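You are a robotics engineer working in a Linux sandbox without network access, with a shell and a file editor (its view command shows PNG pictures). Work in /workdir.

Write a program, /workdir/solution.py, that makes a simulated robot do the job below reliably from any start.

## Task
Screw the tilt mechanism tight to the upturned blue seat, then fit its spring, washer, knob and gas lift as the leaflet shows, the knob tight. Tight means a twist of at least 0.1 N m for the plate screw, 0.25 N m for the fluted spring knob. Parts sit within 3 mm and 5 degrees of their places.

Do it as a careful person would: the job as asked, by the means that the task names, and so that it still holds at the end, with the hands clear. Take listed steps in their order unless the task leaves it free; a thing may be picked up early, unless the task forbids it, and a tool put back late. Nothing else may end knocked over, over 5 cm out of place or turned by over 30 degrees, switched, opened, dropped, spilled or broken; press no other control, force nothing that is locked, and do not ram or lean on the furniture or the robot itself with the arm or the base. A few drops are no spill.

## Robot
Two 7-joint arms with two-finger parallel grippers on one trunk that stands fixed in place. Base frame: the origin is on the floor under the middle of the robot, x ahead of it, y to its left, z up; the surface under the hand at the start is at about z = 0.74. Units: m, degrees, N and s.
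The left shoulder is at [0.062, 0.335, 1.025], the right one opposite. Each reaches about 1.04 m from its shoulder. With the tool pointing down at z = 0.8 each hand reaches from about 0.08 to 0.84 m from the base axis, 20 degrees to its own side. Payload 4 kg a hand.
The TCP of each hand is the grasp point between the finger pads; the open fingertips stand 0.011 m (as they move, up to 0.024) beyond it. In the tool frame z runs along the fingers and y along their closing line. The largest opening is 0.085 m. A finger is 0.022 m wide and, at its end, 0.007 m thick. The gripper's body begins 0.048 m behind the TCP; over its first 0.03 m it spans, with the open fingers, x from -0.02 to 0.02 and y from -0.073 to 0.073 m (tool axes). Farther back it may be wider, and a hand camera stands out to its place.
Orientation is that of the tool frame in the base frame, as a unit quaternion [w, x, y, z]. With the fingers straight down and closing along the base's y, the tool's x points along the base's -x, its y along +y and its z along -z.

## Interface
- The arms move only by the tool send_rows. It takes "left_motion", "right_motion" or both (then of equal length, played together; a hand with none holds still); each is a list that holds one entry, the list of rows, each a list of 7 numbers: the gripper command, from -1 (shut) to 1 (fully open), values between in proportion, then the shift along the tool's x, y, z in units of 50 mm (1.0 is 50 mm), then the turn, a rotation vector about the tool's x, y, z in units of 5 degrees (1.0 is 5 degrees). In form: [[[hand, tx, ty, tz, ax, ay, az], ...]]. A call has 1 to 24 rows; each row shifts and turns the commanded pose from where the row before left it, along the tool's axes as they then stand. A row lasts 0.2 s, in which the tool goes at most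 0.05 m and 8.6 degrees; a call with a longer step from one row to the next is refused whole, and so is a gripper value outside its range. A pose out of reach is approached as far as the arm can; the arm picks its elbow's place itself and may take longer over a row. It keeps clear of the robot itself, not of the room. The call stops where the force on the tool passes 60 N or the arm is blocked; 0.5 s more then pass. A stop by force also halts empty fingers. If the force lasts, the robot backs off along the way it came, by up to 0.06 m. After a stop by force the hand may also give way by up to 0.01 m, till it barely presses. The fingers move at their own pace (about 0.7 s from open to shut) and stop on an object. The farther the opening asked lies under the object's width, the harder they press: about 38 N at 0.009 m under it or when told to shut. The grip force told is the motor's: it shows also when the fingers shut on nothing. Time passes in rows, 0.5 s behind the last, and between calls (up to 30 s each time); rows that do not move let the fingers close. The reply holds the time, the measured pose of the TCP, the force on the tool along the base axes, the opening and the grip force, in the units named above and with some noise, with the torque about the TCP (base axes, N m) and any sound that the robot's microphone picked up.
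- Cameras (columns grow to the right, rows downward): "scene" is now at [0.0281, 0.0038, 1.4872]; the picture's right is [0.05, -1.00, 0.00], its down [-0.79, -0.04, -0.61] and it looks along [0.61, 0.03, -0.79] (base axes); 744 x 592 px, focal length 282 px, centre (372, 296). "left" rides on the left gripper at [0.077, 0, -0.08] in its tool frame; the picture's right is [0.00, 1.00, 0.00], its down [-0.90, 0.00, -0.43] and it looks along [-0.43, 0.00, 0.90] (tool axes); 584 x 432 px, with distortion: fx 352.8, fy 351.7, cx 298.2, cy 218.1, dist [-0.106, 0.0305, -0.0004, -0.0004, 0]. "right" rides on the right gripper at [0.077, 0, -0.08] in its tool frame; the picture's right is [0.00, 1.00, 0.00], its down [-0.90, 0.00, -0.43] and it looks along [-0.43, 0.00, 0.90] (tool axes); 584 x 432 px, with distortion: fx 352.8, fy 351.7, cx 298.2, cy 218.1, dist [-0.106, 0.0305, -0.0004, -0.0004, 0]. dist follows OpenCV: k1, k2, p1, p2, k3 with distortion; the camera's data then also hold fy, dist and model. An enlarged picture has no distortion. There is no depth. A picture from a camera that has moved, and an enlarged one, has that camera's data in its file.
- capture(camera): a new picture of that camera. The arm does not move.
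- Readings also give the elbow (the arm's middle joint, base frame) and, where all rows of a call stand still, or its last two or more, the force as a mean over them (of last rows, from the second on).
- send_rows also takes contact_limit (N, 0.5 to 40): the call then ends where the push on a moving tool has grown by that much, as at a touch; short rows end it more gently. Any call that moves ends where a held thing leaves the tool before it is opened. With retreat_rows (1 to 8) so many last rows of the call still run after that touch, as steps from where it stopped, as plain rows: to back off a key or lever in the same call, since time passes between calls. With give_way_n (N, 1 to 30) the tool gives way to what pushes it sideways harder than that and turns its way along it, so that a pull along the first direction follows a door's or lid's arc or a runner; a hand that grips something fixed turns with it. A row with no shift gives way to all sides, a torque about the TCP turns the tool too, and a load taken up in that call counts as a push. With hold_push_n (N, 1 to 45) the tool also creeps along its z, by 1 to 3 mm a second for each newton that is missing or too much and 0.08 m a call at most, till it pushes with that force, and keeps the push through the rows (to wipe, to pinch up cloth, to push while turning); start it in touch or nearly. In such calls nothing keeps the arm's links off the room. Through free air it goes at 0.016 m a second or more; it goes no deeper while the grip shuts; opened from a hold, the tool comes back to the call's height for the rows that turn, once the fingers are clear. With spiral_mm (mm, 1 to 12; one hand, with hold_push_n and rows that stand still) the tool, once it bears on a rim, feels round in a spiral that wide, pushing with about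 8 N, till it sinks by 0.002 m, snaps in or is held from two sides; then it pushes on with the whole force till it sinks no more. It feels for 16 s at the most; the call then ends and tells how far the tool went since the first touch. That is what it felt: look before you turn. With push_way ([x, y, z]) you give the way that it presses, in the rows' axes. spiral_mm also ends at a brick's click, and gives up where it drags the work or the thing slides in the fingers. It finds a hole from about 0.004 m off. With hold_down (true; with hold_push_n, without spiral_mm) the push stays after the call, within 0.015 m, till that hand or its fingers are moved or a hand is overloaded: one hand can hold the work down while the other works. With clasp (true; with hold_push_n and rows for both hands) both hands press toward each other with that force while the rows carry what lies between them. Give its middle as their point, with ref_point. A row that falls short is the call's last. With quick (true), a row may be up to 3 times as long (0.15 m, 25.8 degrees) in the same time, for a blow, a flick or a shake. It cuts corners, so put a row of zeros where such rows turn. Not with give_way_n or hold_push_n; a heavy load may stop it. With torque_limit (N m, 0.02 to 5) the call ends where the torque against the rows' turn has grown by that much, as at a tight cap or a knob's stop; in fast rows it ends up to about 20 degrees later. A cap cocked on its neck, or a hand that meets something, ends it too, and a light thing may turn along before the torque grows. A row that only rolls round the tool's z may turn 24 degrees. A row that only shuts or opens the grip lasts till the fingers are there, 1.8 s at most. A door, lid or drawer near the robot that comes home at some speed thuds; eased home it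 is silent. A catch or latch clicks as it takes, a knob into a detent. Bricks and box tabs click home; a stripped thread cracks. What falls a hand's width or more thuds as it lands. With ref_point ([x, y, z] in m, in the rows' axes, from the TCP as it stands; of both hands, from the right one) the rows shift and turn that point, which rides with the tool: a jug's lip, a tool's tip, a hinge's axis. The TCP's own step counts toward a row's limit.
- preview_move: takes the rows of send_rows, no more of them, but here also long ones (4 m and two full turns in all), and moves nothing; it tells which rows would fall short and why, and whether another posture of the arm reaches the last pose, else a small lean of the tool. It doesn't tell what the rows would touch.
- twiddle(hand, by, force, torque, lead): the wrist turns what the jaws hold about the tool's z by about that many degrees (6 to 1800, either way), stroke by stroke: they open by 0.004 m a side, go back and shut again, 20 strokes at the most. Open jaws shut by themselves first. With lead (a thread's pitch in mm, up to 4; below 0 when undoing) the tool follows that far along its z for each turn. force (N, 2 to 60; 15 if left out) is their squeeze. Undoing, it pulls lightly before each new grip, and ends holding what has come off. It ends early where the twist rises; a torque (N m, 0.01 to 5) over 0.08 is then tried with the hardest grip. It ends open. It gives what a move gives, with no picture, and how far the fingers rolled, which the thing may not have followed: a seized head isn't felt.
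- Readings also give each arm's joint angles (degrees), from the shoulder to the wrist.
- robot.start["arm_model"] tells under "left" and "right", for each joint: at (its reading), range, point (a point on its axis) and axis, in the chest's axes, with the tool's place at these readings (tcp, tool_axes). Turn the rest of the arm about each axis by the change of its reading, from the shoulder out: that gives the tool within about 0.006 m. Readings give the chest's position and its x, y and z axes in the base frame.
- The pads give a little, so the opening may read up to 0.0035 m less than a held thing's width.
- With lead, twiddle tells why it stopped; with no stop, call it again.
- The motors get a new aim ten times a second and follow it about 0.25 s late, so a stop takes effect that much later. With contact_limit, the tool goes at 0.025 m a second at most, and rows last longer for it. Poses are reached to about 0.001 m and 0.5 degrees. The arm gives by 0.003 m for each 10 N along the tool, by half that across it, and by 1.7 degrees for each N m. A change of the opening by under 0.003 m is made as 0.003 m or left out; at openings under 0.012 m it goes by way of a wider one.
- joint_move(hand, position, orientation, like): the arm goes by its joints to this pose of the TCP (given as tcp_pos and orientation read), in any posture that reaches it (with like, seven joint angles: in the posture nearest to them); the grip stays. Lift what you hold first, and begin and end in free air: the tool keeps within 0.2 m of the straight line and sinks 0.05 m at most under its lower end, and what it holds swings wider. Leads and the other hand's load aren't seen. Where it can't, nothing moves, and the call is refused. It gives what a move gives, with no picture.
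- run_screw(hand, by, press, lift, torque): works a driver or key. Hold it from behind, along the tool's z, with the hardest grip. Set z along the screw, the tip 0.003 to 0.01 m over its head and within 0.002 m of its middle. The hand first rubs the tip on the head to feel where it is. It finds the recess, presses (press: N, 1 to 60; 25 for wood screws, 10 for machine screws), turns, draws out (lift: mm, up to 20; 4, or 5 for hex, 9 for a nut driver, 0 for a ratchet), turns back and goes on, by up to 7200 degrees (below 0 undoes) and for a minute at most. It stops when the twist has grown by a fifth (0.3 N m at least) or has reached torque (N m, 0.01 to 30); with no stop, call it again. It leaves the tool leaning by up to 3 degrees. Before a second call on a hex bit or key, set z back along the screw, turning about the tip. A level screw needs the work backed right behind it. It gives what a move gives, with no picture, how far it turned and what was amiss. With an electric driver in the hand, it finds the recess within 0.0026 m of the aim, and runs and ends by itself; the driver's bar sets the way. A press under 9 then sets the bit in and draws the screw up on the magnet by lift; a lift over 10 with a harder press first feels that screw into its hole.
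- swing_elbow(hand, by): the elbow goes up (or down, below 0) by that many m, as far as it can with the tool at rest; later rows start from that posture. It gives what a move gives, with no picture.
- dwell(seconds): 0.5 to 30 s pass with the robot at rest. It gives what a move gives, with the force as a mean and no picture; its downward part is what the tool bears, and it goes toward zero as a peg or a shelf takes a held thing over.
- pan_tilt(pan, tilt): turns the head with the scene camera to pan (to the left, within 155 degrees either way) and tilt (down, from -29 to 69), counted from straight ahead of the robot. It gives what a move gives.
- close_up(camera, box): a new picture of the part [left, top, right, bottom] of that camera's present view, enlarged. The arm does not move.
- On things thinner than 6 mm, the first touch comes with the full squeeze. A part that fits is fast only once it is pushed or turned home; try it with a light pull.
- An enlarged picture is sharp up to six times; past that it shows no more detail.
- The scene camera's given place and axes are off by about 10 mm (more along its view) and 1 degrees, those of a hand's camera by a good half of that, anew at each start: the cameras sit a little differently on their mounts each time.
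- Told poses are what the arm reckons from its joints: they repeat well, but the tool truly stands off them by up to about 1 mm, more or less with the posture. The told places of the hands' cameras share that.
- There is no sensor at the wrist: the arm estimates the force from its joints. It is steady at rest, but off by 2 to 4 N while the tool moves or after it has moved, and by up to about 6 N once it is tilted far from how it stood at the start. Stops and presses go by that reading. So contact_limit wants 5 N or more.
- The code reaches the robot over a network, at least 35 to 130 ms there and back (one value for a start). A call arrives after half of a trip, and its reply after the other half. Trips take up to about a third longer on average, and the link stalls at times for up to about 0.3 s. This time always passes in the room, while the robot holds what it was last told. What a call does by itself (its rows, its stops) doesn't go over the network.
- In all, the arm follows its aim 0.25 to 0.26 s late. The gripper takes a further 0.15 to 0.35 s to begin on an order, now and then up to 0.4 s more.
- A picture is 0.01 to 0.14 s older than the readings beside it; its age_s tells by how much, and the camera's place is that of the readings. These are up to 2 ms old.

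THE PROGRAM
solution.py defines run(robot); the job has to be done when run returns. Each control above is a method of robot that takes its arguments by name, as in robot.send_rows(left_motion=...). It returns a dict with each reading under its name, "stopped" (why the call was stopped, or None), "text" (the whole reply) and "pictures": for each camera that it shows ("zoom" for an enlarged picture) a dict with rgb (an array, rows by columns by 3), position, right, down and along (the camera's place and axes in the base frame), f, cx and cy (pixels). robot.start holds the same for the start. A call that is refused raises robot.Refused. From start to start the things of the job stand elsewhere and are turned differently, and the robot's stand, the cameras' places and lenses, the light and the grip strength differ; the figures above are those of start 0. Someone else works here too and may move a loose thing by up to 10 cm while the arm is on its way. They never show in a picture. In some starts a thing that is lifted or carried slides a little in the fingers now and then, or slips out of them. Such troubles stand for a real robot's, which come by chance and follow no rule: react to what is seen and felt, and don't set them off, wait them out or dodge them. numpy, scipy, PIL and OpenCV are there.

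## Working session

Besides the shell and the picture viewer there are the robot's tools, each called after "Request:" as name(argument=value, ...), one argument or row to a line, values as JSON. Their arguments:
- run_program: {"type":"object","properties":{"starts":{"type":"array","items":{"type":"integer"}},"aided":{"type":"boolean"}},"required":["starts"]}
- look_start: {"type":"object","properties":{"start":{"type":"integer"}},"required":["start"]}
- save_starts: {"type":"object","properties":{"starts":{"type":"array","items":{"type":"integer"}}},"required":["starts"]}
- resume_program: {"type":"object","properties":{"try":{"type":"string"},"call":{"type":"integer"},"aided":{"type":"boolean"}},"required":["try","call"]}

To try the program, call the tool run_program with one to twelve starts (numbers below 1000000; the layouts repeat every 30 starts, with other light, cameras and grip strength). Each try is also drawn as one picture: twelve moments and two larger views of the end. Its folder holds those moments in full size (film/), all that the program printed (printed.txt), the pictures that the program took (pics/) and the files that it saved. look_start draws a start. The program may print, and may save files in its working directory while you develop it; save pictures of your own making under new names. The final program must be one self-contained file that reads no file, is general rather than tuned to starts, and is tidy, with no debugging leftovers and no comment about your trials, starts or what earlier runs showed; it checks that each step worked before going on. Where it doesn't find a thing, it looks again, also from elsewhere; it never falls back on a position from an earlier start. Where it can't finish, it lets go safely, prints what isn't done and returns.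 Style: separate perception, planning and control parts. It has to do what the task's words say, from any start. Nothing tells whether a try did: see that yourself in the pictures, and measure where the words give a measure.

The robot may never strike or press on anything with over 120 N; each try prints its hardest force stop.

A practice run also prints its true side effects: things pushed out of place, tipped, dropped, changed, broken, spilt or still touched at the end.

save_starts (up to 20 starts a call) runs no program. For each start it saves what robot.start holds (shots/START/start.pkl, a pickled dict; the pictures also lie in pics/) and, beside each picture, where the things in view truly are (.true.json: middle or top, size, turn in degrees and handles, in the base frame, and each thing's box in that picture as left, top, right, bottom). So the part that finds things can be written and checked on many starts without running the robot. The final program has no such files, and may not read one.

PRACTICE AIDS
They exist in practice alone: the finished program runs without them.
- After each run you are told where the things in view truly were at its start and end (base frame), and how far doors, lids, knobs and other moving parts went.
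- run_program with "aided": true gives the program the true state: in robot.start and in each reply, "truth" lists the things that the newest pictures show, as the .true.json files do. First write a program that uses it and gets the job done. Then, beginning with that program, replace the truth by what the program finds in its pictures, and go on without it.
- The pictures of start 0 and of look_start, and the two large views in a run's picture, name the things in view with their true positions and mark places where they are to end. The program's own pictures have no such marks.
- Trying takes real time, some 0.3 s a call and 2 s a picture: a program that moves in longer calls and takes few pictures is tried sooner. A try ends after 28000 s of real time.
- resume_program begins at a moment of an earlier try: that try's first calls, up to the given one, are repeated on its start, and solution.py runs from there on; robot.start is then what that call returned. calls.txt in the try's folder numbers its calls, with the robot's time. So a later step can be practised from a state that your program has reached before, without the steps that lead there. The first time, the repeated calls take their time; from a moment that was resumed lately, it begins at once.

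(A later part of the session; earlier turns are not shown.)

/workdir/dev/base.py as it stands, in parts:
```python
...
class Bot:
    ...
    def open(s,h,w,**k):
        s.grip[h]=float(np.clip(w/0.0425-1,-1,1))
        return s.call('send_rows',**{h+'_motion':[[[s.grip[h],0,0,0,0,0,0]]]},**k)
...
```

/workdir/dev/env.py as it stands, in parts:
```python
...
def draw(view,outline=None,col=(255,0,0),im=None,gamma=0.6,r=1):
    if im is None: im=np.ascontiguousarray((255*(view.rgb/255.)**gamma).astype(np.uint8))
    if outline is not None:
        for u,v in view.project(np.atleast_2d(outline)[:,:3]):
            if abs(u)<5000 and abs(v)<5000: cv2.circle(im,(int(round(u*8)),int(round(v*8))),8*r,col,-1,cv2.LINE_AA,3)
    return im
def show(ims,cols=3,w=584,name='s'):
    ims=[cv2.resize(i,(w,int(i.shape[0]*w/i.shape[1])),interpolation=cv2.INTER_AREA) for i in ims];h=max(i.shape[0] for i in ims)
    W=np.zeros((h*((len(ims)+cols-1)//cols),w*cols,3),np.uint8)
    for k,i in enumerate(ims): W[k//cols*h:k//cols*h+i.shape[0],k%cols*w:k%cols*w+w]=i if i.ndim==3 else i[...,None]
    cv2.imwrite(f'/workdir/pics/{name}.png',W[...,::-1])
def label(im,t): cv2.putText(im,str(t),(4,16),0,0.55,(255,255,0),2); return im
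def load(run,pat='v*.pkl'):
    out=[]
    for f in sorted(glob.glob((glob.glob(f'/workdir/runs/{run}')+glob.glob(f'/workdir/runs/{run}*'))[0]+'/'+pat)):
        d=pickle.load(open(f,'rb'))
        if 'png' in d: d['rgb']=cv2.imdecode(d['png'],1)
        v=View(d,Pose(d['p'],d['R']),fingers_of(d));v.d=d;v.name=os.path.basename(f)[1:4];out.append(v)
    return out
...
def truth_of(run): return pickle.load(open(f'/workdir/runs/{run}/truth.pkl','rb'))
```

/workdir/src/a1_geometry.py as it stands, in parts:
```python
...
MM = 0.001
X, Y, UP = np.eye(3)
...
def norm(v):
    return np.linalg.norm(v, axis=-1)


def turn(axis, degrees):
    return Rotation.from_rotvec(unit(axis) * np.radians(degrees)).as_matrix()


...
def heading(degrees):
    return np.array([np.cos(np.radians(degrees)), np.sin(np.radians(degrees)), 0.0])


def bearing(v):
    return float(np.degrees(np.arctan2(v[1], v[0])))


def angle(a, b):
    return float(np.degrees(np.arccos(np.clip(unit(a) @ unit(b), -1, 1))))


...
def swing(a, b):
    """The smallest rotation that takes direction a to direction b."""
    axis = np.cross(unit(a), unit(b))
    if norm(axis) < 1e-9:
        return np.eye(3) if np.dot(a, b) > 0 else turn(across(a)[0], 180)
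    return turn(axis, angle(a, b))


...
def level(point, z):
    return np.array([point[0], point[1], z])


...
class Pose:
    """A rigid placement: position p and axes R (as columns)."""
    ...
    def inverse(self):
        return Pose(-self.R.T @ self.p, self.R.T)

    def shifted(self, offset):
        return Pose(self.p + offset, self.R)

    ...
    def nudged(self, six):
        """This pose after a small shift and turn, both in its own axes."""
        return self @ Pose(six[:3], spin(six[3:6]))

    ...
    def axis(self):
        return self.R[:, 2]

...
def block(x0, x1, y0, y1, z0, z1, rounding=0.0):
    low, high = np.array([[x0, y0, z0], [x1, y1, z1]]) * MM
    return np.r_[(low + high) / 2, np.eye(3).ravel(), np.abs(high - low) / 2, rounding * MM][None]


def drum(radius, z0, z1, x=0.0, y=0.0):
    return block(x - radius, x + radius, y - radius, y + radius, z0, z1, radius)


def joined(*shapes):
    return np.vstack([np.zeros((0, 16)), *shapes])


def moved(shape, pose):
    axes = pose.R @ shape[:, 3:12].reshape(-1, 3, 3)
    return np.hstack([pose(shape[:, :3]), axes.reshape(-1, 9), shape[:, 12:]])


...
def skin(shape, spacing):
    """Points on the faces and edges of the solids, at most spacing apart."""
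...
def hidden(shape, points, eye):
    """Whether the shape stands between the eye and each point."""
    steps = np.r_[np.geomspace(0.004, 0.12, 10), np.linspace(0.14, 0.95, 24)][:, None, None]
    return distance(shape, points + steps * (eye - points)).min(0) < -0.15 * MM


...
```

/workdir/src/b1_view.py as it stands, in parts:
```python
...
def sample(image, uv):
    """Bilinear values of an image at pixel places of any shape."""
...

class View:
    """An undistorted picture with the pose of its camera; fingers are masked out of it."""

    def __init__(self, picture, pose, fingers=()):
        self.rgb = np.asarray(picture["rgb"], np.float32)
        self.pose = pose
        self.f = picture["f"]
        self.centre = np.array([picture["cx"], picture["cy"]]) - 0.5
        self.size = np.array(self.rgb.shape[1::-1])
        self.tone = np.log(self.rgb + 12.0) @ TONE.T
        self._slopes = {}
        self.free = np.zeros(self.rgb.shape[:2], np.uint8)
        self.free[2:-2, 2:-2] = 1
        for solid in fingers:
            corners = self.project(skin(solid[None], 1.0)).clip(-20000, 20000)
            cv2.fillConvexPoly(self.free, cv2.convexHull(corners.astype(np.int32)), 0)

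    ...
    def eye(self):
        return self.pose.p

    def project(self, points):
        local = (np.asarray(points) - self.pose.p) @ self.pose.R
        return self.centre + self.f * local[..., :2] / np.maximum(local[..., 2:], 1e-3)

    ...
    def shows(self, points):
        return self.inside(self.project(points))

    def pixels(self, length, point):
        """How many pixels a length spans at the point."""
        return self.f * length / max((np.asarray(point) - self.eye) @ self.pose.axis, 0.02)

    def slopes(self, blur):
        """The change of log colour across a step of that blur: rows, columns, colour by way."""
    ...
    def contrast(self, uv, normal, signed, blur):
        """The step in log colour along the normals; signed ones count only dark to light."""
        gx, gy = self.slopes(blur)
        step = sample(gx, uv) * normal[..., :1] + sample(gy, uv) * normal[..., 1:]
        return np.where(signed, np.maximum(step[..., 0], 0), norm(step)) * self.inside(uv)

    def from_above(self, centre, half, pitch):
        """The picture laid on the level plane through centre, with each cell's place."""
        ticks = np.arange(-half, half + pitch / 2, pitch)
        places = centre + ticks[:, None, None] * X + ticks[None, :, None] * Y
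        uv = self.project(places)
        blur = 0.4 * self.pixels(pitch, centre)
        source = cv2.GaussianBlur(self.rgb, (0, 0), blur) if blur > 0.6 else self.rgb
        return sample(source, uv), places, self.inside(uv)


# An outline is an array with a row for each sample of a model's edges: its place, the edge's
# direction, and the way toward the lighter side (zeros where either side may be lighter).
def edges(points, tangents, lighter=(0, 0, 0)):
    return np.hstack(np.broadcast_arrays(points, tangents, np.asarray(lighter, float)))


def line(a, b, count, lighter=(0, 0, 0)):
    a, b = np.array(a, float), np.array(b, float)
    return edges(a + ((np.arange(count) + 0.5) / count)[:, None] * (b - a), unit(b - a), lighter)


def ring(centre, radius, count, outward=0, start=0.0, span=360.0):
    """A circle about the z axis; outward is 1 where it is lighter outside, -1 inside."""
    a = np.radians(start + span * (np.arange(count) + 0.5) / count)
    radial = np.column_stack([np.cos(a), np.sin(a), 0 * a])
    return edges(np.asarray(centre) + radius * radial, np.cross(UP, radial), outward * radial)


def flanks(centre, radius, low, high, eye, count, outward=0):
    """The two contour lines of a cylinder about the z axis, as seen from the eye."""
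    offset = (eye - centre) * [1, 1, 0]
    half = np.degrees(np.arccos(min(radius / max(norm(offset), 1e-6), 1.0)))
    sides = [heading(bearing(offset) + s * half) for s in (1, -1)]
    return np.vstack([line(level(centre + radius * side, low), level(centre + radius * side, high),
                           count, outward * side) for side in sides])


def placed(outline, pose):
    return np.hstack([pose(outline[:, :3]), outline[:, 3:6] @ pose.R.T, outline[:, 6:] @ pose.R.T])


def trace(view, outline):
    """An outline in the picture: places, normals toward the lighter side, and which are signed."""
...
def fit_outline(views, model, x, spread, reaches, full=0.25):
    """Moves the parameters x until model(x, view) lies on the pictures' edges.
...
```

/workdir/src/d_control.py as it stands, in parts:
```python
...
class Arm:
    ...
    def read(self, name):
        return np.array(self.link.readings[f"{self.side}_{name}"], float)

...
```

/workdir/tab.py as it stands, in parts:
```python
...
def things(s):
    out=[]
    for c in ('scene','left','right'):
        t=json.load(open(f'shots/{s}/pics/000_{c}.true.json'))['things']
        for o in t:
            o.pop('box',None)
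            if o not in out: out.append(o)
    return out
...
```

```bash
cd /workdir && python3 - <<'E'
s=open('src/b1_view.py').read()
a=s.index('    def from_above');b=s.index('# An outline is an array')
s=s[:a]+'''    def feature(self, name, point):
        """From 0 to 1 for each pixel, how much it looks as the name says."""
        if name not in self._features:
            self._features[name] = self._busy(point) if name == "busy" else self._colour(name)
        return self._features[name]

    def _colour(self, name):
        light, blue, green = cv2.split(cv2.GaussianBlur(self.tone, (0, 0), 1.0))
        shade = np.percentile(light, 90) - light
        neutral = ramp(np.abs(blue), 0.45, 0.25)
        return {"blue": ramp(blue, 0.45, 0.7), "brown": ramp(blue, -0.3, -0.45),
                "red": ramp(green, -0.2, -0.4), "grey": neutral * ramp(shade, 0.3, 0.6),
                "black": neutral * ramp(shade, 0.7, 1.3),
                "white": 0.5 + 0.5 * np.tanh((blue - shade + 0.2) / 0.4)}[name]

    def _busy(self, point):
        """Fine detail that runs two ways at once, as on bright metal."""
        gx, gy = self.slopes(self.pixels(0.4 * MM, point))
        xx, xy, yy = (cv2.GaussianBlur(product.sum(-1), (0, 0), self.pixels(2.5 * MM, point))
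                      for product in (gx * gx, gx * gy, gy * gy))
        lesser = (xx + yy) / 2 - np.hypot((xx - yy) / 2, xy)
        return np.tanh(np.sqrt(np.maximum(lesser, 0)) / 0.12)


'''+s[b:]
s=s.replace("        self._slopes = {}\n","        self._slopes, self._features = {}, {}\n")
s=s.replace('''class View:''','''def ramp(values, zero, one):
    return np.clip((values - zero) / (one - zero), 0, 1)


class View:''')
a=s.index('def flanks');b=s.index('def placed')
s=s[:a]+'''def flanks(centre, radius, low, high, eye, count, top_radius=None):
    """The two contour lines of an upright cylinder or cone, as seen from the eye."""
    top_radius = radius if top_radius is None else top_radius
    offset = (eye - centre) * [1, 1, 0]
    at_eye = radius + (top_radius - radius) * (eye[2] - low) / (high - low)
    half = np.degrees(np.arccos(np.clip(at_eye / max(norm(offset), 1e-6), -1, 1)))
    sides = [heading(bearing(offset) + s * half) for s in (1, -1)]
    return np.vstack([line(level(centre + radius * side, low),
                           level(centre + top_radius * side, high), count) for side in sides])


def solid_edges(solid, eye, spacing):
    """The rims and contour lines of one upright solid, hidden ones included."""
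    middle, half, rounding = solid[:3], solid[12:15], solid[15]
    low, high = middle[2] - half[2], middle[2] + half[2]
    signs = np.array([[1, 1, 0], [-1, 1, 0], [-1, -1, 0], [1, -1, 0]])
    corners = middle + signs * (half - rounding)
    parts = [flanks(corner, rounding, low, high, eye, round(2 * half[2] / spacing))
             for corner in np.unique(corners.round(6), axis=0)]
    for z, k in itertools.product((low, high), range(4)):
        a, b = level(corners[k - 1], z), level(corners[k], z)
        out = rounding * heading(90 * k)
        parts.append(ring(b, rounding, round(rounding * np.pi / 2 / spacing), 0, 90 * k, 90))
        if norm(b - a) > spacing / 2:
            parts.append(line(a + out, b + out, round(norm(b - a) / spacing)))
    return np.vstack(parts)


'''+s[b:]
open('src/b1_view.py','w').write(s)
E
cat > src/b3_models.py <<'E'


# ---- The kinds of things. Each has its frame's origin at its foot and z pointing up. ----

class Kind:
    """What is known of a kind of thing: its shape, its edges and its colours.

    details(eye) gives edges beyond those of the solids, all of which count unless edged says
    which; marks lists (points, feature, weight) for a rough search by colour.
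    """

    def __init__(self, name, shape, spacing, marks=(), details=None, edged=None, width=0.0):
        self.name, self.shape, self.spacing, self.width = name, shape, spacing * MM, width * MM
        self.marks = [(np.array(points) * MM, feature, weight) for points, feature, weight in marks]
        self.details, self.edged = details, shape if edged is None else edged
        self.skin = skin(shape, 2 * self.spacing)
        low, high = self.skin.min(0), self.skin.max(0)
        self.length, self.middle = high[2], level([0, 0], (low[2] + high[2]) / 2)
        self.radius = norm(self.skin - self.middle).max()

    def outline(self, eye):
        """The edges that are seen from an eye placed in the thing's own frame."""
        parts = [solid_edges(solid, eye, self.spacing) for solid in self.edged]
        parts += [self.details(eye)] if self.details else []
        outline = np.vstack(parts)
        return outline[~hidden(self.shape, outline[:, :3], eye)]


def circle(radius, z, count=8):
    return [radius * heading(a) + z * UP for a in np.arange(count) * 360 / count]


def lattice(xs, ys, zs):
    return list(itertools.product(xs, ys, zs))


def face_rings(*rings, count=16):
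    """Details that are circles about the axis, given as (radius, height) in mm."""
    return lambda eye: np.vstack([ring(z * MM * UP, radius * MM, count) for radius, z in rings])


PLATE_THICKNESS = 0.003
HOLES = np.array([[50, 87.5, 0], [72, -87.5, 0], [-50, 87.5, 0], [-72, -87.5, 0]]) * MM
PLATE_HALF = np.array([[61.5, 101.7], [63.5, 72.5], [39.5, 42.2], [39.5, -32.5],
                       [84.6, -72.2], [84.6, -101.7]]) * MM
SOCKET_TOP, STUD_TOP = np.array([0, 35, 56]) * MM, np.array([0, -52.5, 98]) * MM


def hole_edges(eye, centre=np.zeros(3), count=10):
    """What is seen of a hole in the plate: all of its top and the far half of its foot."""
    return np.vstack([ring(centre + PLATE_THICKNESS * UP, 0.004, 2 * count),
                      ring(centre, 0.004, count, 0, bearing(eye - centre) + 100, 160)])


def stud_edges(eye):
    return np.vstack([flanks(STUD_TOP, 0.004, 0.048, STUD_TOP[2] - 0.002, eye, 10),
                      ring(STUD_TOP, 0.003, 8, 0, bearing(eye - STUD_TOP) + 100, 160)])


def mechanism_edges(eye):
    parts = [stud_edges(eye), ring(SOCKET_TOP, 0.0195, 12), ring(SOCKET_TOP, 0.0165, 12)]
    corners = np.vstack([PLATE_HALF, PLATE_HALF[::-1] * [-1, 1]])
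    for a, b in zip(corners, np.roll(corners, -1, 0)):
        facing = np.dot([a[1] - b[1], b[0] - a[0]], eye[:2] - a) > 0
        z = 0 if facing else PLATE_THICKNESS
        parts.append(line(level(a, z), level(b, z), int(norm(b - a) / 0.006) + 1))
    return np.vstack(parts + [hole_edges(eye, hole, 4) for hole in HOLES])


def bore_edges(centre=np.zeros(3), count=16):
    return ring(centre - 0.65 * MM * UP, 0.0034, count, 1)


def insert_edges(eye):
    return np.vstack([part for hole in HOLES for part in (ring(hole, 0.0068, 16), bore_edges(hole))])


def bit_edges(eye):
    return flanks(np.zeros(3), 0.9 * MM, 0.3 * MM, 6.5 * MM, eye, 8, 2.9 * MM)


def rack_edges(eye):
    return np.vstack([ring(np.array([-75, y, 8]) * MM, 2 * MM, 6, 1) for y in (-66, -22, 22, 66)])


NOTHING = joined()

SEAT = Kind(
    "seat", block(-174, 174, -192, 192, -55, -1, 70), 20,
    [(lattice((-120, 0, 120), (-140, -50, 50, 140), [0]), "grey", 1.0),
     (lattice([-172], (-100, -50, 0, 50), [-25]), "blue", 0.3),
     (lattice((-200, 200), (-90, 0, 90), [-30]) + lattice((-90, 0, 90), (-215, 215), [-30]),
      "grey", -0.6)],
    insert_edges, NOTHING)
MECHANISM = Kind(
    "tilt mechanism",
    joined(block(-63, 63, 70, 101.5, 0, 2.7), block(-39, 39, -72, 72, 0, 2.7),
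           block(-84, 84, -101.5, -70, 0, 2.7), block(-26, 26, -71, 67, 0, 28, 5),
           drum(19.3, 20, 55.8, 0, 35), drum(11.4, 20, 36, 0, -52.5),
           drum(3.8, 20, 97.8, 0, -52.5), block(26, 125, 32, 42, 10, 34),
           block(118, 166, 21, 53, 18, 38)), 6,
    [(lattice((-50, 0, 50), [88], [3]) + lattice((-70, -30, 30, 70), [-85], [3])
      + lattice((-25, 25), (-40, 0, 40), [15]) + [[142, 37, 32]], "black", 1.0),
     (lattice((-65, 65), (-15, 15), [0]) + lattice((-40, 40), (-113, 113), [0])
      + [[-100, -85, 0], [100, -85, 0], [-80, 88, 0], [80, 88, 0]], "black", -1.0)],
    mechanism_edges, NOTHING, width=58)
PARTS_BOARD = Kind(
    "parts board",
    joined(block(-100, 100, -100, 100, -9, -0.5), block(-89.5, -60.5, -88, 88, -5, 8.7, 2),
           drum(10.5, -5, 8, -10, 60), drum(9, -5, 9, -10, -60), drum(3, -5, 18, -10, -60)), 10,
    [(lattice((-88, -45, 25, 88), (-88, -30, 30, 88), [0]), "brown", 1.0),
     (lattice((-115, 115), (-60, 0, 60), [-9]) + lattice((-60, 0, 60), (-115, 115), [-9]),
      "brown", -1.0)],
    rack_edges, block(-100, 100, -100, 100, -9, -0.5))
TOOL_BLOCK = Kind("tool block", block(-35, 35, -95, 95, 0, 70), 10)
DRIVER = Kind(
    "electric driver",
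    joined(drum(0.5, 0, 8), drum(3, 7, 23), drum(3.2, 22, 95), drum(14, 97, 120),
           block(-21, 21, -21, 21, 113, 220, 4), block(-27, 17, -4, 4, 97, 107)), 5,
    [(lattice((-20, 20), (-12, 12), (130, 165, 205)), "blue", 1.0),
     (lattice([-26], [0], (99, 105)), "red", 0.7), (lattice([0], (-32, 32), (95, 110)), "red", -0.3),
     (lattice([-35], (-40, -10, 20), (15, 50)), "brown", 0.6),
     (lattice([-35], [70], (15, 40)), "brown", -0.3)],
    bit_edges, width=43)
GAS_LIFT = Kind(
    "gas lift", joined(drum(14, 0, 110), drum(25, 105, 245)), 6,
    [(circle(12, 115, 4) + circle(12, 175, 4) + circle(12, 235, 4), "black", 1.0),
     (circle(55, 130) + circle(55, 210) + circle(20, 290, 4) + circle(20, 45, 4), "black", -1.0)],
    width=50)
SCREW = Kind(
    "screw", joined(drum(2.1, 0, 3), drum(2.85, 1, 21), drum(5.45, 20, 23), drum(4.4, 21, 24)), 1.3,
    [(circle(3, 12, 4), "busy", 1.0), (circle(19, 12), "busy", -0.6)], width=11)
SPRING = Kind(
    "spring", joined(drum(14.6, 0, 42), drum(16.6, 2, 40)), 4,
    [(circle(12, 21), "busy", 0.8), (circle(9, 21), "white", -0.5),
     (circle(36, 21), "busy", -0.8), (circle(36, 21), "white", 0.3)],
    face_rings((12.5, 0), (12.5, 42)), width=35)
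WASHER = Kind(
    "washer", drum(20.1, 0, 6.5), 3.5,
    [(circle(13, 6), "white", 1.0), (circle(27, 6), "white", -1.0)],
    face_rings((4.3, 0), (4.3, 6.5), count=12), width=40)
KNOB = Kind(
    "knob", joined(drum(18.5, 0, 20), drum(25.8, 14.5, 44.3)), 4,
    [(circle(14, 28) + [[0, 0, 28]], "black", 1.0), (circle(42, 28), "black", -1.0)],
    face_rings((11.2, 44.4)), width=54)


class Thing:
    """One thing of a kind, where it was last seen."""

    def __init__(self, kind, pose):
        self.kind, self.pose = kind, pose

    @property
    def shape(self):
        return moved(self.kind.shape, self.pose)

    @property
    def middle(self):
        return self.pose(self.kind.middle)
E
cat > src/b4_find.py <<'E'


# ---- Finding things: by colour first, then by their edges ----

def colour_score(views, kind, places, rotation):
    """How well the pictures' colours suit the thing with its origin at each of the places."""
    total = 0
    for points, feature, weight in kind.marks:
        spots = places[..., None, :] + points @ rotation.T
        value = seen = 0
        for view in views:
            uv = view.project(spots)
            inside = view.inside(uv)
            value = value + (sample(view.feature(feature, places.mean((0, 1))), uv) * inside).sum(-1)
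            seen = seen + inside.sum(-1)
        total = total + weight * value / np.maximum(seen, 0.7 * len(points) * (weight > 0) + 1e-6)
    return total


def likely_poses(views, kind, places, rotations, count=1, apart=3):
    """The best places of a grid by colour, each with its best rotation and its score."""
    scores = np.array([colour_score(views, kind, places, rotation) for rotation in rotations])
    best = scores.max(0)
    peaks = np.argwhere(best >= ndimage.maximum_filter(best, 2 * apart + 1))
    chosen = []
    for i, j in sorted(peaks.tolist(), key=lambda cell: -best[tuple(cell)]):
        if len(chosen) < count and all(max(abs(i - a), abs(j - b)) > apart for a, b in chosen):
            chosen.append((i, j))
    return [(Pose(places[i, j], rotations[scores[:, i, j].argmax()]), float(best[i, j]))
            for i, j in chosen]


def try_poses(views, outline, poses, offsets, cell):
    """Each pose at the one of the offsets where its outline meets most edges, best first."""
    totals = np.zeros((len(poses), len(offsets)))
    anchor = poses[0].p
    normals = np.array([heading(22.5 * k)[:2] for k in range(8)])
    for view in views:
        pitch = view.pixels(cell, anchor)
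        shifts = np.round((view.project(anchor + offsets) - view.project(anchor)) / pitch).astype(int)
        traces = [trace(view, placed(outline(pose.inverse()(view.eye)), pose)) for pose in poses]
        cells = [np.round(uv / pitch).astype(int) for uv, _, _ in traces]
        low = np.vstack(cells).min(0) + shifts.min(0)
        size = np.vstack(cells).max(0) + shifts.max(0) + 1 - low
        uv = (np.stack(np.indices(size), -1) + low) * pitch
        steps = [np.tanh(view.contrast(uv, normal, False, 0.45 * pitch) / 0.15) for normal in normals]
        merit = np.array([steps[k] - 0.5 * steps[k - 4] for k in range(8)])
        windows = np.lib.stride_tricks.sliding_window_view(merit, np.ptp(shifts, axis=0) + 1, (1, 2))
        for total, at, (_, normal, _) in zip(totals, cells, traces):
            ways = np.round(np.degrees(np.arctan2(normal[:, 1], normal[:, 0])) / 22.5).astype(int)
            scores = windows[(ways % 8, *(at + shifts.min(0) - low).T)].sum(0)
            total += scores[tuple((shifts - shifts.min(0)).T)] / np.sqrt(len(at))
    order = np.argsort(-totals.max(1))
    return [poses[k].shifted(offsets[totals[k].argmax()]) for k in order]


def box_offsets(half, pitch):
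    ticks = [np.arange(-round(h / pitch), round(h / pitch) + 1) * pitch for h in half]
    return np.array(list(itertools.product(*ticks)))


def fit_pose(views, outline, pose, spread, reaches, about=np.zeros(3), full=0.15):
    """Refines a pose. The spread is in mm and degrees, in its own axes about a point of its own.

    The reaches are in mm. Also returns the share of the outline that ended on edges.
    """
    local = {view: placed(outline(pose.inverse()(view.eye)), Pose(-about)) for view in views}
    pivot = pose @ Pose(about)
    spread = np.maximum(spread, 1e-3) * np.repeat([MM, np.radians(1)], 3)
    x, share = fit_outline(views, lambda x, view: placed(local[view], pivot.nudged(x)),
                           np.zeros(6), spread, np.array(reaches) * MM, full)
    return pivot.nudged(x) @ Pose(-about), share


def evidence(views, outline, pose, blur):
    """How much better the edges run along the outline than across it: mean and weighted sum."""
    merits = []
    for view in views:
        uv, normal, _ = trace(view, placed(outline(pose.inverse()(view.eye)), pose))
        along, square = (np.tanh(view.contrast(uv, way, False, view.pixels(blur, pose.p)) / 0.12)
                         for way in (normal, normal[:, ::-1] * [1, -1]))
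        merits.append((along - 0.5 * square)[view.inside(uv)])
    merits = np.concatenate(merits)
    return merits.sum() / max(len(merits), 20), merits.sum() / np.sqrt(max(len(merits), 20))


def leaning(kind, middle, axis):
    """The pose of a round thing from its middle and its axis."""
    rotation = swing(UP, axis)
    return Pose(middle - rotation @ kind.middle, rotation)


def axes_at(tilts, step):
    """Directions at the given tilts from upright, about step degrees apart."""
    counts = [max(round(360 * np.sin(np.radians(tilt)) / step), 1) for tilt in tilts]
    return [turn(UP, 360 * k / count) @ turn(Y, tilt) @ UP
            for tilt, count in zip(tilts, counts) for k in range(count)]


def fit_round(views, kind, pose, slack=1.0):
    """Refines the pose of a round thing."""
    step = kind.spacing / MM
    for reaches in ([1.2 * step, 0.7 * step], [0.45 * step, 0.3 * step]):
        spread = [2 * step * slack] * 3 + [8 * slack, 8 * slack, 0]
        pose, _ = fit_pose(views, kind.outline, pose, spread, reaches, kind.middle)
    return pose


def find_round(views, kind, middle, half, axes):
    """The best pose of a round thing with its middle near a point, and its mean evidence."""
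    views = [view for view in views if view.shows(middle)]
    if len(views) < 2:
        return leaning(kind, middle, UP), 0.0
    poses = try_poses(views, kind.outline, [leaning(kind, middle, axis) for axis in axes],
                      box_offsets(half, 0.8 * kind.spacing), 0.8 * kind.spacing)
    distinct = []
    for pose in poses:
        if len(distinct) < 4 and all(angle(pose.axis, other.axis) > 20 for other in distinct):
            distinct.append(pose)
    fitted = [fit_round(views, kind, pose) for pose in distinct]
    merits = [evidence(views, kind.outline, pose, 0.15 * kind.spacing) for pose in fitted]
    best = int(np.argmax([total for _, total in merits]))
    return fitted[best], float(merits[best][0])
E
cat > dev/p1.py <<'E'
exec(open('/workdir/dev/env.py').read())
ims=[]
starts=[int(a) for a in sys.argv[1:]] or (0,3,7,9,13,19,20,23,25,28)
AX=axes_at([0,17,35,52,67,82,97,112,180],15)
for s in starts:
    V=load(f'022_start{s}');T=truth_of(f'022_start{s}');S=[v for v in V if v.d['tag']=='plate screw']
    for k,t in enumerate(T['plate screw']):
        W=S[2*k:2*k+2];c=np.array(t['centre']);t0=time.time()
        p,q=find_round(W,SCREW,c+[.002,-.002,.001],[.005,.005,.005],AX)
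        print(s,k,'err',((p(SCREW.middle)-c)*1000).round(1),'tilt',round(p.tilt,1),t['tilt'],'yaw',round(bearing(p.axis),1),t['yaw'],'q',round(q,2),'%.1fs'%(time.time()-t0))
        v=W[0];ims.append(label(draw(v,placed(SCREW.outline(p.inverse()(v.eye)),p),gamma=0.8)[60:370,130:450].copy(),f'{s} {k}'))
show(ims,8,240)
E
python3 dev/p1.py
```

```text
0 0 err [2.9 1.3 2.1] tilt 82.1 114 yaw 1.4 166.0 q 0.41 0.7s
0 1 err [-0.1  1.1 -6.2] tilt 74.5 82 yaw -16.5 64.0 q 0.31 0.7s
0 2 err [-1.7  1.2 -6.2] tilt 116.8 81 yaw 131.9 -102.0 q 0.36 0.8s
0 3 err [-0.4  1.9 -5.3] tilt 51.5 81 yaw 96.8 -148.0 q 0.43 0.9s
3 0 err [-0.1 -1.9 -3.4] tilt 82.2 82 yaw 0.5 -51.0 q 0.45 1.3s
3 1 err [-1.  -0.  -4.9] tilt 110.4 81 yaw 68.6 -165.0 q 0.42 1.2s
3 2 err [-0.7  0.6 -1. ] tilt 0.7 0 yaw -111.9 -90.0 q 0.7 1.0s
3 3 err [-0.2 -0.1 -0.6] tilt 53.6 54 yaw 37.0 -119.0 q 0.62 0.8s
7 0 err [ 4.4 -3.1 -5.5] tilt 109.4 110 yaw -159.7 -159.0 q 0.54 1.2s
7 1 err [ 4.5 -4.1 -5.4] tilt 79.9 81 yaw -137.1 -18.0 q 0.53 1.2s
7 2 err [ 4.1 -3.7 -4.2] tilt 81.9 81 yaw -120.9 -3.0 q 0.53 1.1s
7 3 err [ 4.7 -3.5 -5. ] tilt 77.0 77 yaw 75.4 -117.0 q 0.54 1.2s
9 0 err [-0.7  1.4 -3.8] tilt 80.1 59 yaw 104.6 -116.0 q 0.42 1.1s
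9 1 err [-0.6  0.2 -2.1] tilt 81.4 82 yaw -145.3 123.0 q 0.46 1.1s
9 2 err [-1.3  0.1 -4.3] tilt 87.8 81 yaw -18.4 -138.0 q 0.42 0.8s
9 3 err [-0.8 -0.9 -3.6] tilt 176.7 76 yaw 16.6 -53.0 q 0.45 0.8s
13 0 err [ 0.3 -0.2 -1.8] tilt 82.9 81 yaw 92.8 -146.0 q 0.48 0.8s
13 1 err [-0.   1.  -2.9] tilt 108.4 108 yaw 129.4 -165.0 q 0.5 0.7s
13 2 err [ 0.2  0.  -4.6] tilt 54.5 81 yaw 114.7 -129.0 q 0.51 1.0s
13 3 err [-0.7  0.3 -2.9] tilt 99.1 81 yaw -44.5 75.0 q 0.46 0.7s
19 0 err [-0.4  0.7 -3.2] tilt 110.9 82 yaw -99.3 -13.0 q 0.5 0.9s
19 1 err [-0.1 -0.8 -3.6] tilt 106.7 81 yaw -48.8 -172.0 q 0.47 0.7s
19 2 err [ 0.1  0.6 -4.5] tilt 69.7 112 yaw 164.9 157.0 q 0.46 0.8s
19 3 err [ 0.3 -0.3  0.1] tilt 81.4 81 yaw 116.7 -2.0 q 0.57 0.8s
20 0 err [ 0.5 -0.4 -4.6] tilt 53.1 81 yaw -115.3 107.0 q 0.51 0.7s
20 1 err [ 0.4 -0.4 -1.1] tilt 178.9 180 yaw -105.6 -99.0 q 0.64 0.9s
20 2 err [ 0.2 -0.6 -1.2] tilt 80.9 81 yaw -165.7 -47.0 q 0.57 0.7s
20 3 err [-0.1 -0.6 -1.5] tilt 178.8 180 yaw -171.8 -4.0 q 0.68 0.9s
23 0 err [-1.7  0.7 -1. ] tilt 82.7 81 yaw -92.3 146.0 q 0.52 0.7s
23 1 err [-0.7  0.2 -2.5] tilt 81.1 81 yaw -97.5 143.0 q 0.55 0.9s
23 2 err [ 0.4  0.2 -2. ] tilt 80.5 82 yaw 17.3 -64.0 q 0.5 0.8s
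23 3 err [-0.1  0.9 -1.5] tilt 106.7 108 yaw -123.8 -108.0 q 0.56 0.7s
25 0 err [-0.2  0.6  7.1] tilt 114.4 81 yaw 115.3 -129.0 q 0.4 0.9s
25 1 err [-0.5  0.1 -2.1] tilt 88.1 81 yaw 46.8 169.0 q 0.46 0.7s
25 2 err [ 0.6 -0.2 -0.1] tilt 87.9 81 yaw 177.4 -62.0 q 0.47 1.0s
25 3 err [-1.9  1.6 -0.1] tilt 1.4 15 yaw 31.8 0.0 q 0.66 0.7s
28 0 err [-1.5 -0.4 -1.2] tilt 81.5 76 yaw 1.6 -179.0 q 0.48 1.0s
28 1 err [-1.   0.8 -0.9] tilt 178.9 180 yaw -128.3 -117.0 q 0.61 0.7s
28 2 err [-2.2  0.3 -1. ] tilt 85.3 81 yaw 25.8 -95.0 q 0.47 0.8s
28 3 err [-0.8  0.5 -3.9] tilt 53.8 81 yaw -58.2 -175.0 q 0.47 0.8s
```

```bash
cd /workdir && ls && wc -l src/*.py dev/*.py && cat build.sh && cat src/a1_geometry.py src/a2_shapes.py
```

```text
__pycache__
build.sh
dev
old
pics
runs
shots
solution.py
src
start0
tab.py
  206 src/a1_geometry.py
   31 src/a2_shapes.py
  220 src/b1_view.py
   39 src/b2_calibrate.py
  160 src/b3_models.py
  123 src/b4_find.py
   85 src/c_kin.py
  158 src/d_control.py
   41 dev/ba.py
   65 dev/base.py
   45 dev/cal.py
    7 dev/cal2.py
    9 dev/cal3.py
   41 dev/cal4.py
   37 dev/cal5.py
   71 dev/ctl0.py
   19 dev/e1.py
   16 dev/e2.py
   29 dev/e3.py
   21 dev/e4.py
   19 dev/e5.py
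   22 dev/e6.py
   21 dev/e7.py
   10 dev/e8.py
   40 dev/e9.py
   35 dev/env.py
   18 dev/g1.py
   37 dev/g2.py
   25 dev/g3.py
   20 dev/g4.py
   33 dev/g5.py
   44 dev/hook.py
   32 dev/k2.py
   12 dev/kin.py
   21 dev/m1.py
   12 dev/p1.py
    9 dev/s22.py
   13 dev/sheet.py
 1846 total
#!/bin/bash
# usage: build.sh [extra files...]
cd /workdir; cat src/[a-z]*.py "$@" > solution.py; python3 -m py_compile solution.py && wc -l solution.py
"""Assembles the tilt mechanism, its screws, spring, washer, knob and gas lift on a seat."""
import itertools

import cv2
import numpy as np
from scipy import ndimage
from scipy.optimize import least_squares
from scipy.spatial.transform import Rotation

# ======================================================================================
# Geometry
# ======================================================================================

MM = 0.001
X, Y, UP = np.eye(3)


class Failure(Exception):
    """A step of the job did not work."""


def unit(v):
    v = np.asarray(v, float)
    return v / np.linalg.norm(v, axis=-1, keepdims=True)


def norm(v):
    return np.linalg.norm(v, axis=-1)


def turn(axis, degrees):
    return Rotation.from_rotvec(unit(axis) * np.radians(degrees)).as_matrix()


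def rotvec(matrix):
    return Rotation.from_matrix(matrix).as_rotvec()


def spin(vector):
    return Rotation.from_rotvec(vector).as_matrix()


def heading(degrees):
    return np.array([np.cos(np.radians(degrees)), np.sin(np.radians(degrees)), 0.0])


def bearing(v):
    return float(np.degrees(np.arctan2(v[1], v[0])))


def angle(a, b):
    return float(np.degrees(np.arccos(np.clip(unit(a) @ unit(b), -1, 1))))


def wrap(degrees, period=360.0):
    return (degrees + period / 2) % period - period / 2


def swing(a, b):
    """The smallest rotation that takes direction a to direction b."""
    axis = np.cross(unit(a), unit(b))
    if norm(axis) < 1e-9:
        return np.eye(3) if np.dot(a, b) > 0 else turn(across(a)[0], 180)
    return turn(axis, angle(a, b))


def across(axis):
    """Two unit vectors square to the axis and to each other."""
    axis = unit(axis)
    u = unit(np.cross(axis, X if abs(axis[0]) < 0.8 else Y))
    return u, np.cross(axis, u)


def level(point, z):
    return np.array([point[0], point[1], z])


def tool_axes(yaw, pitch):
    """Fingers down, then swung by pitch toward the heading yaw; the camera trails them."""
    return turn(UP, yaw) @ np.diag([-1.0, 1.0, -1.0]) @ turn(Y, -pitch)


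class Pose:
    """A rigid placement: position p and axes R (as columns)."""

    def __init__(self, p=(0, 0, 0), R=None):
        self.p = np.array(p, float)
        self.R = np.eye(3) if R is None else np.array(R, float)

    def __matmul__(self, other):
        return Pose(self.p + self.R @ other.p, self.R @ other.R)

    def __call__(self, points):
        return np.asarray(points, float) @ self.R.T + self.p

    def inverse(self):
        return Pose(-self.R.T @ self.p, self.R.T)

    def shifted(self, offset):
        return Pose(self.p + offset, self.R)

    def turned(self, rotation, about):
        return Pose(about + rotation @ (self.p - about), rotation @ self.R)

    def nudged(self, six):
        """This pose after a small shift and turn, both in its own axes."""
        return self @ Pose(six[:3], spin(six[3:6]))

    def gap(self, other):
        """Distance (m) and angle (degrees) to another pose."""
        return norm(other.p - self.p), np.degrees(norm(rotvec(self.R.T @ other.R)))

    def toward(self, other, share):
        return Pose(self.p + share * (other.p - self.p),
                    self.R @ spin(share * rotvec(self.R.T @ other.R)))

    @property
    def axis(self):
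        return self.R[:, 2]

    @property
    def yaw(self):
        return bearing(self.R[:, 0])

    @property
    def tilt(self):
        return angle(self.axis, UP)

    def levelled(self):
        return Pose(self.p, swing(self.axis, UP) @ self.R)


# A shape is an array with a row for each of its solids: middle, axes, half sizes and the
# radius of the upright edges. Solids are entered in mm.

def block(x0, x1, y0, y1, z0, z1, rounding=0.0):
    low, high = np.array([[x0, y0, z0], [x1, y1, z1]]) * MM
    return np.r_[(low + high) / 2, np.eye(3).ravel(), np.abs(high - low) / 2, rounding * MM][None]


def drum(radius, z0, z1, x=0.0, y=0.0):
    return block(x - radius, x + radius, y - radius, y + radius, z0, z1, radius)


def joined(*shapes):
    return np.vstack([np.zeros((0, 16)), *shapes])


def moved(shape, pose):
    axes = pose.R @ shape[:, 3:12].reshape(-1, 3, 3)
    return np.hstack([pose(shape[:, :3]), axes.reshape(-1, 9), shape[:, 12:]])


def distance(shape, points):
    """From each point to the nearest solid; below zero inside one."""
    flat = np.asarray(points, np.float32).reshape(-1, 3)
    nearest = np.full(len(flat), np.inf, np.float32)
    shape = shape.astype(np.float32)
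    axes, rounding = shape[:, 3:12].reshape(-1, 3, 3).transpose(2, 0, 1), shape[:, 15:]
    for first in range(0, len(flat) if len(shape) else 0, 2000):
        chunk = flat[first:first + 2000].T
        x, y, z = (np.abs(way @ chunk - (way * shape[:, :3]).sum(1)[:, None]) - half[:, None]
                   for way, half in zip(axes, shape[:, 12:15].T))
        x, y = x + rounding, y + rounding
        side = (np.sqrt(np.maximum(x, 0) ** 2 + np.maximum(y, 0) ** 2)
                + np.minimum(np.maximum(x, y), 0) - rounding)
        nearest[first:first + 2000] = (np.sqrt(np.maximum(side, 0) ** 2 + np.maximum(z, 0) ** 2)
                                       + np.minimum(np.maximum(side, z), 0)).min(0)
    return nearest.reshape(np.shape(points)[:-1])


def skin(shape, spacing):
    """Points on the faces and edges of the solids, at most spacing apart."""
    parts = []
    for row in shape:
        half, rounding = row[12:15], row[15]
        ticks = [np.linspace(-h, h, int(2 * h / spacing) + 2) for h in half]
        grid = np.array(list(itertools.product(*ticks)))
        grid = grid[(np.abs(grid) > half - 1e-9).any(1)]
        core = np.clip(grid[:, :2], rounding - half[:2], half[:2] - rounding)
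        beyond = grid[:, :2] - core
        grid[:, :2] = core + beyond * np.minimum(rounding / (norm(beyond) + 1e-12), 1)[:, None]
        parts.append(Pose(row[:3], row[3:12].reshape(3, 3))(grid))
    return np.vstack(parts)


def hidden(shape, points, eye):
    """Whether the shape stands between the eye and each point."""
    steps = np.r_[np.geomspace(0.004, 0.12, 10), np.linspace(0.14, 0.95, 24)][:, None, None]
    return distance(shape, points + steps * (eye - points)).min(0) < -0.15 * MM


def height_at(shape, points):
    """The top of the highest level solid over or under each point."""
    top = np.zeros(np.shape(points)[:-1])
    for row in shape:
        over = distance(row[None], points * [1, 1, 0] + row[2] * UP) <= 0
        top = np.maximum(top, over * (row[2] + row[14]))
    return top


def grid(centre, half_x, half_y, pitch):
    """Places in a level rectangle, by rows and columns."""
    xs, ys = (np.arange(-round(h / pitch), round(h / pitch) + 1) * pitch for h in (half_x, half_y))
    return centre + xs[:, None, None] * X + ys[None, :, None] * Y



# ======================================================================================
# The hand and the things, as shapes
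# ======================================================================================

TABLE = 0.74
WIDEST, PAD_LENGTH = 0.085, 0.0375
MOUNT = Pose([0.077, 0, -0.079], spin(rotvec([[0, -0.903, -0.43], [1, 0, 0], [0, -0.43, 0.903]])))


def pad_rear(opening):
    """Where the pads begin along the tool's z; they swing forward as the jaws shut."""
    return np.interp(opening, [0.0, 0.012, 0.027, 0.042, 0.057, 0.072, 0.085],
                     [-0.0130, -0.0131, -0.0138, -0.0152, -0.0176, -0.0215, -0.0265])


def finger_shapes(opening):
    """The pads, and the links behind them, in the tool frame."""
    gap, rear = opening / 2 / MM, pad_rear(opening) / MM
    wide = 45 + 28 * opening / WIDEST
    pads = [block(-11, 11, s * gap, s * (gap + 6.6), rear, rear + 37.5) for s in (1, -1)]
    links = [solid for s in (1, -1) for solid in (
        block(-8, 8, s * (gap + 5), s * (gap + 11), rear, rear + 20),
        block(-14, 14, s * (gap + 1), s * (gap + 22), rear - 22, rear),
        block(-20, 20, s * gap * 0.6, s * wide, -85, -40))]
    return joined(*pads), joined(*links, block(-20, 20, -30, 30, -95, -48))


HAND_BODY = joined(drum(38, -175, -90), drum(48, -370, -175), block(-55, -30, -20, 20, -122, -80),
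                   block(37, 98, -15, 15, -118, -80), block(37, 85, -46, 46, -175, -140))
```

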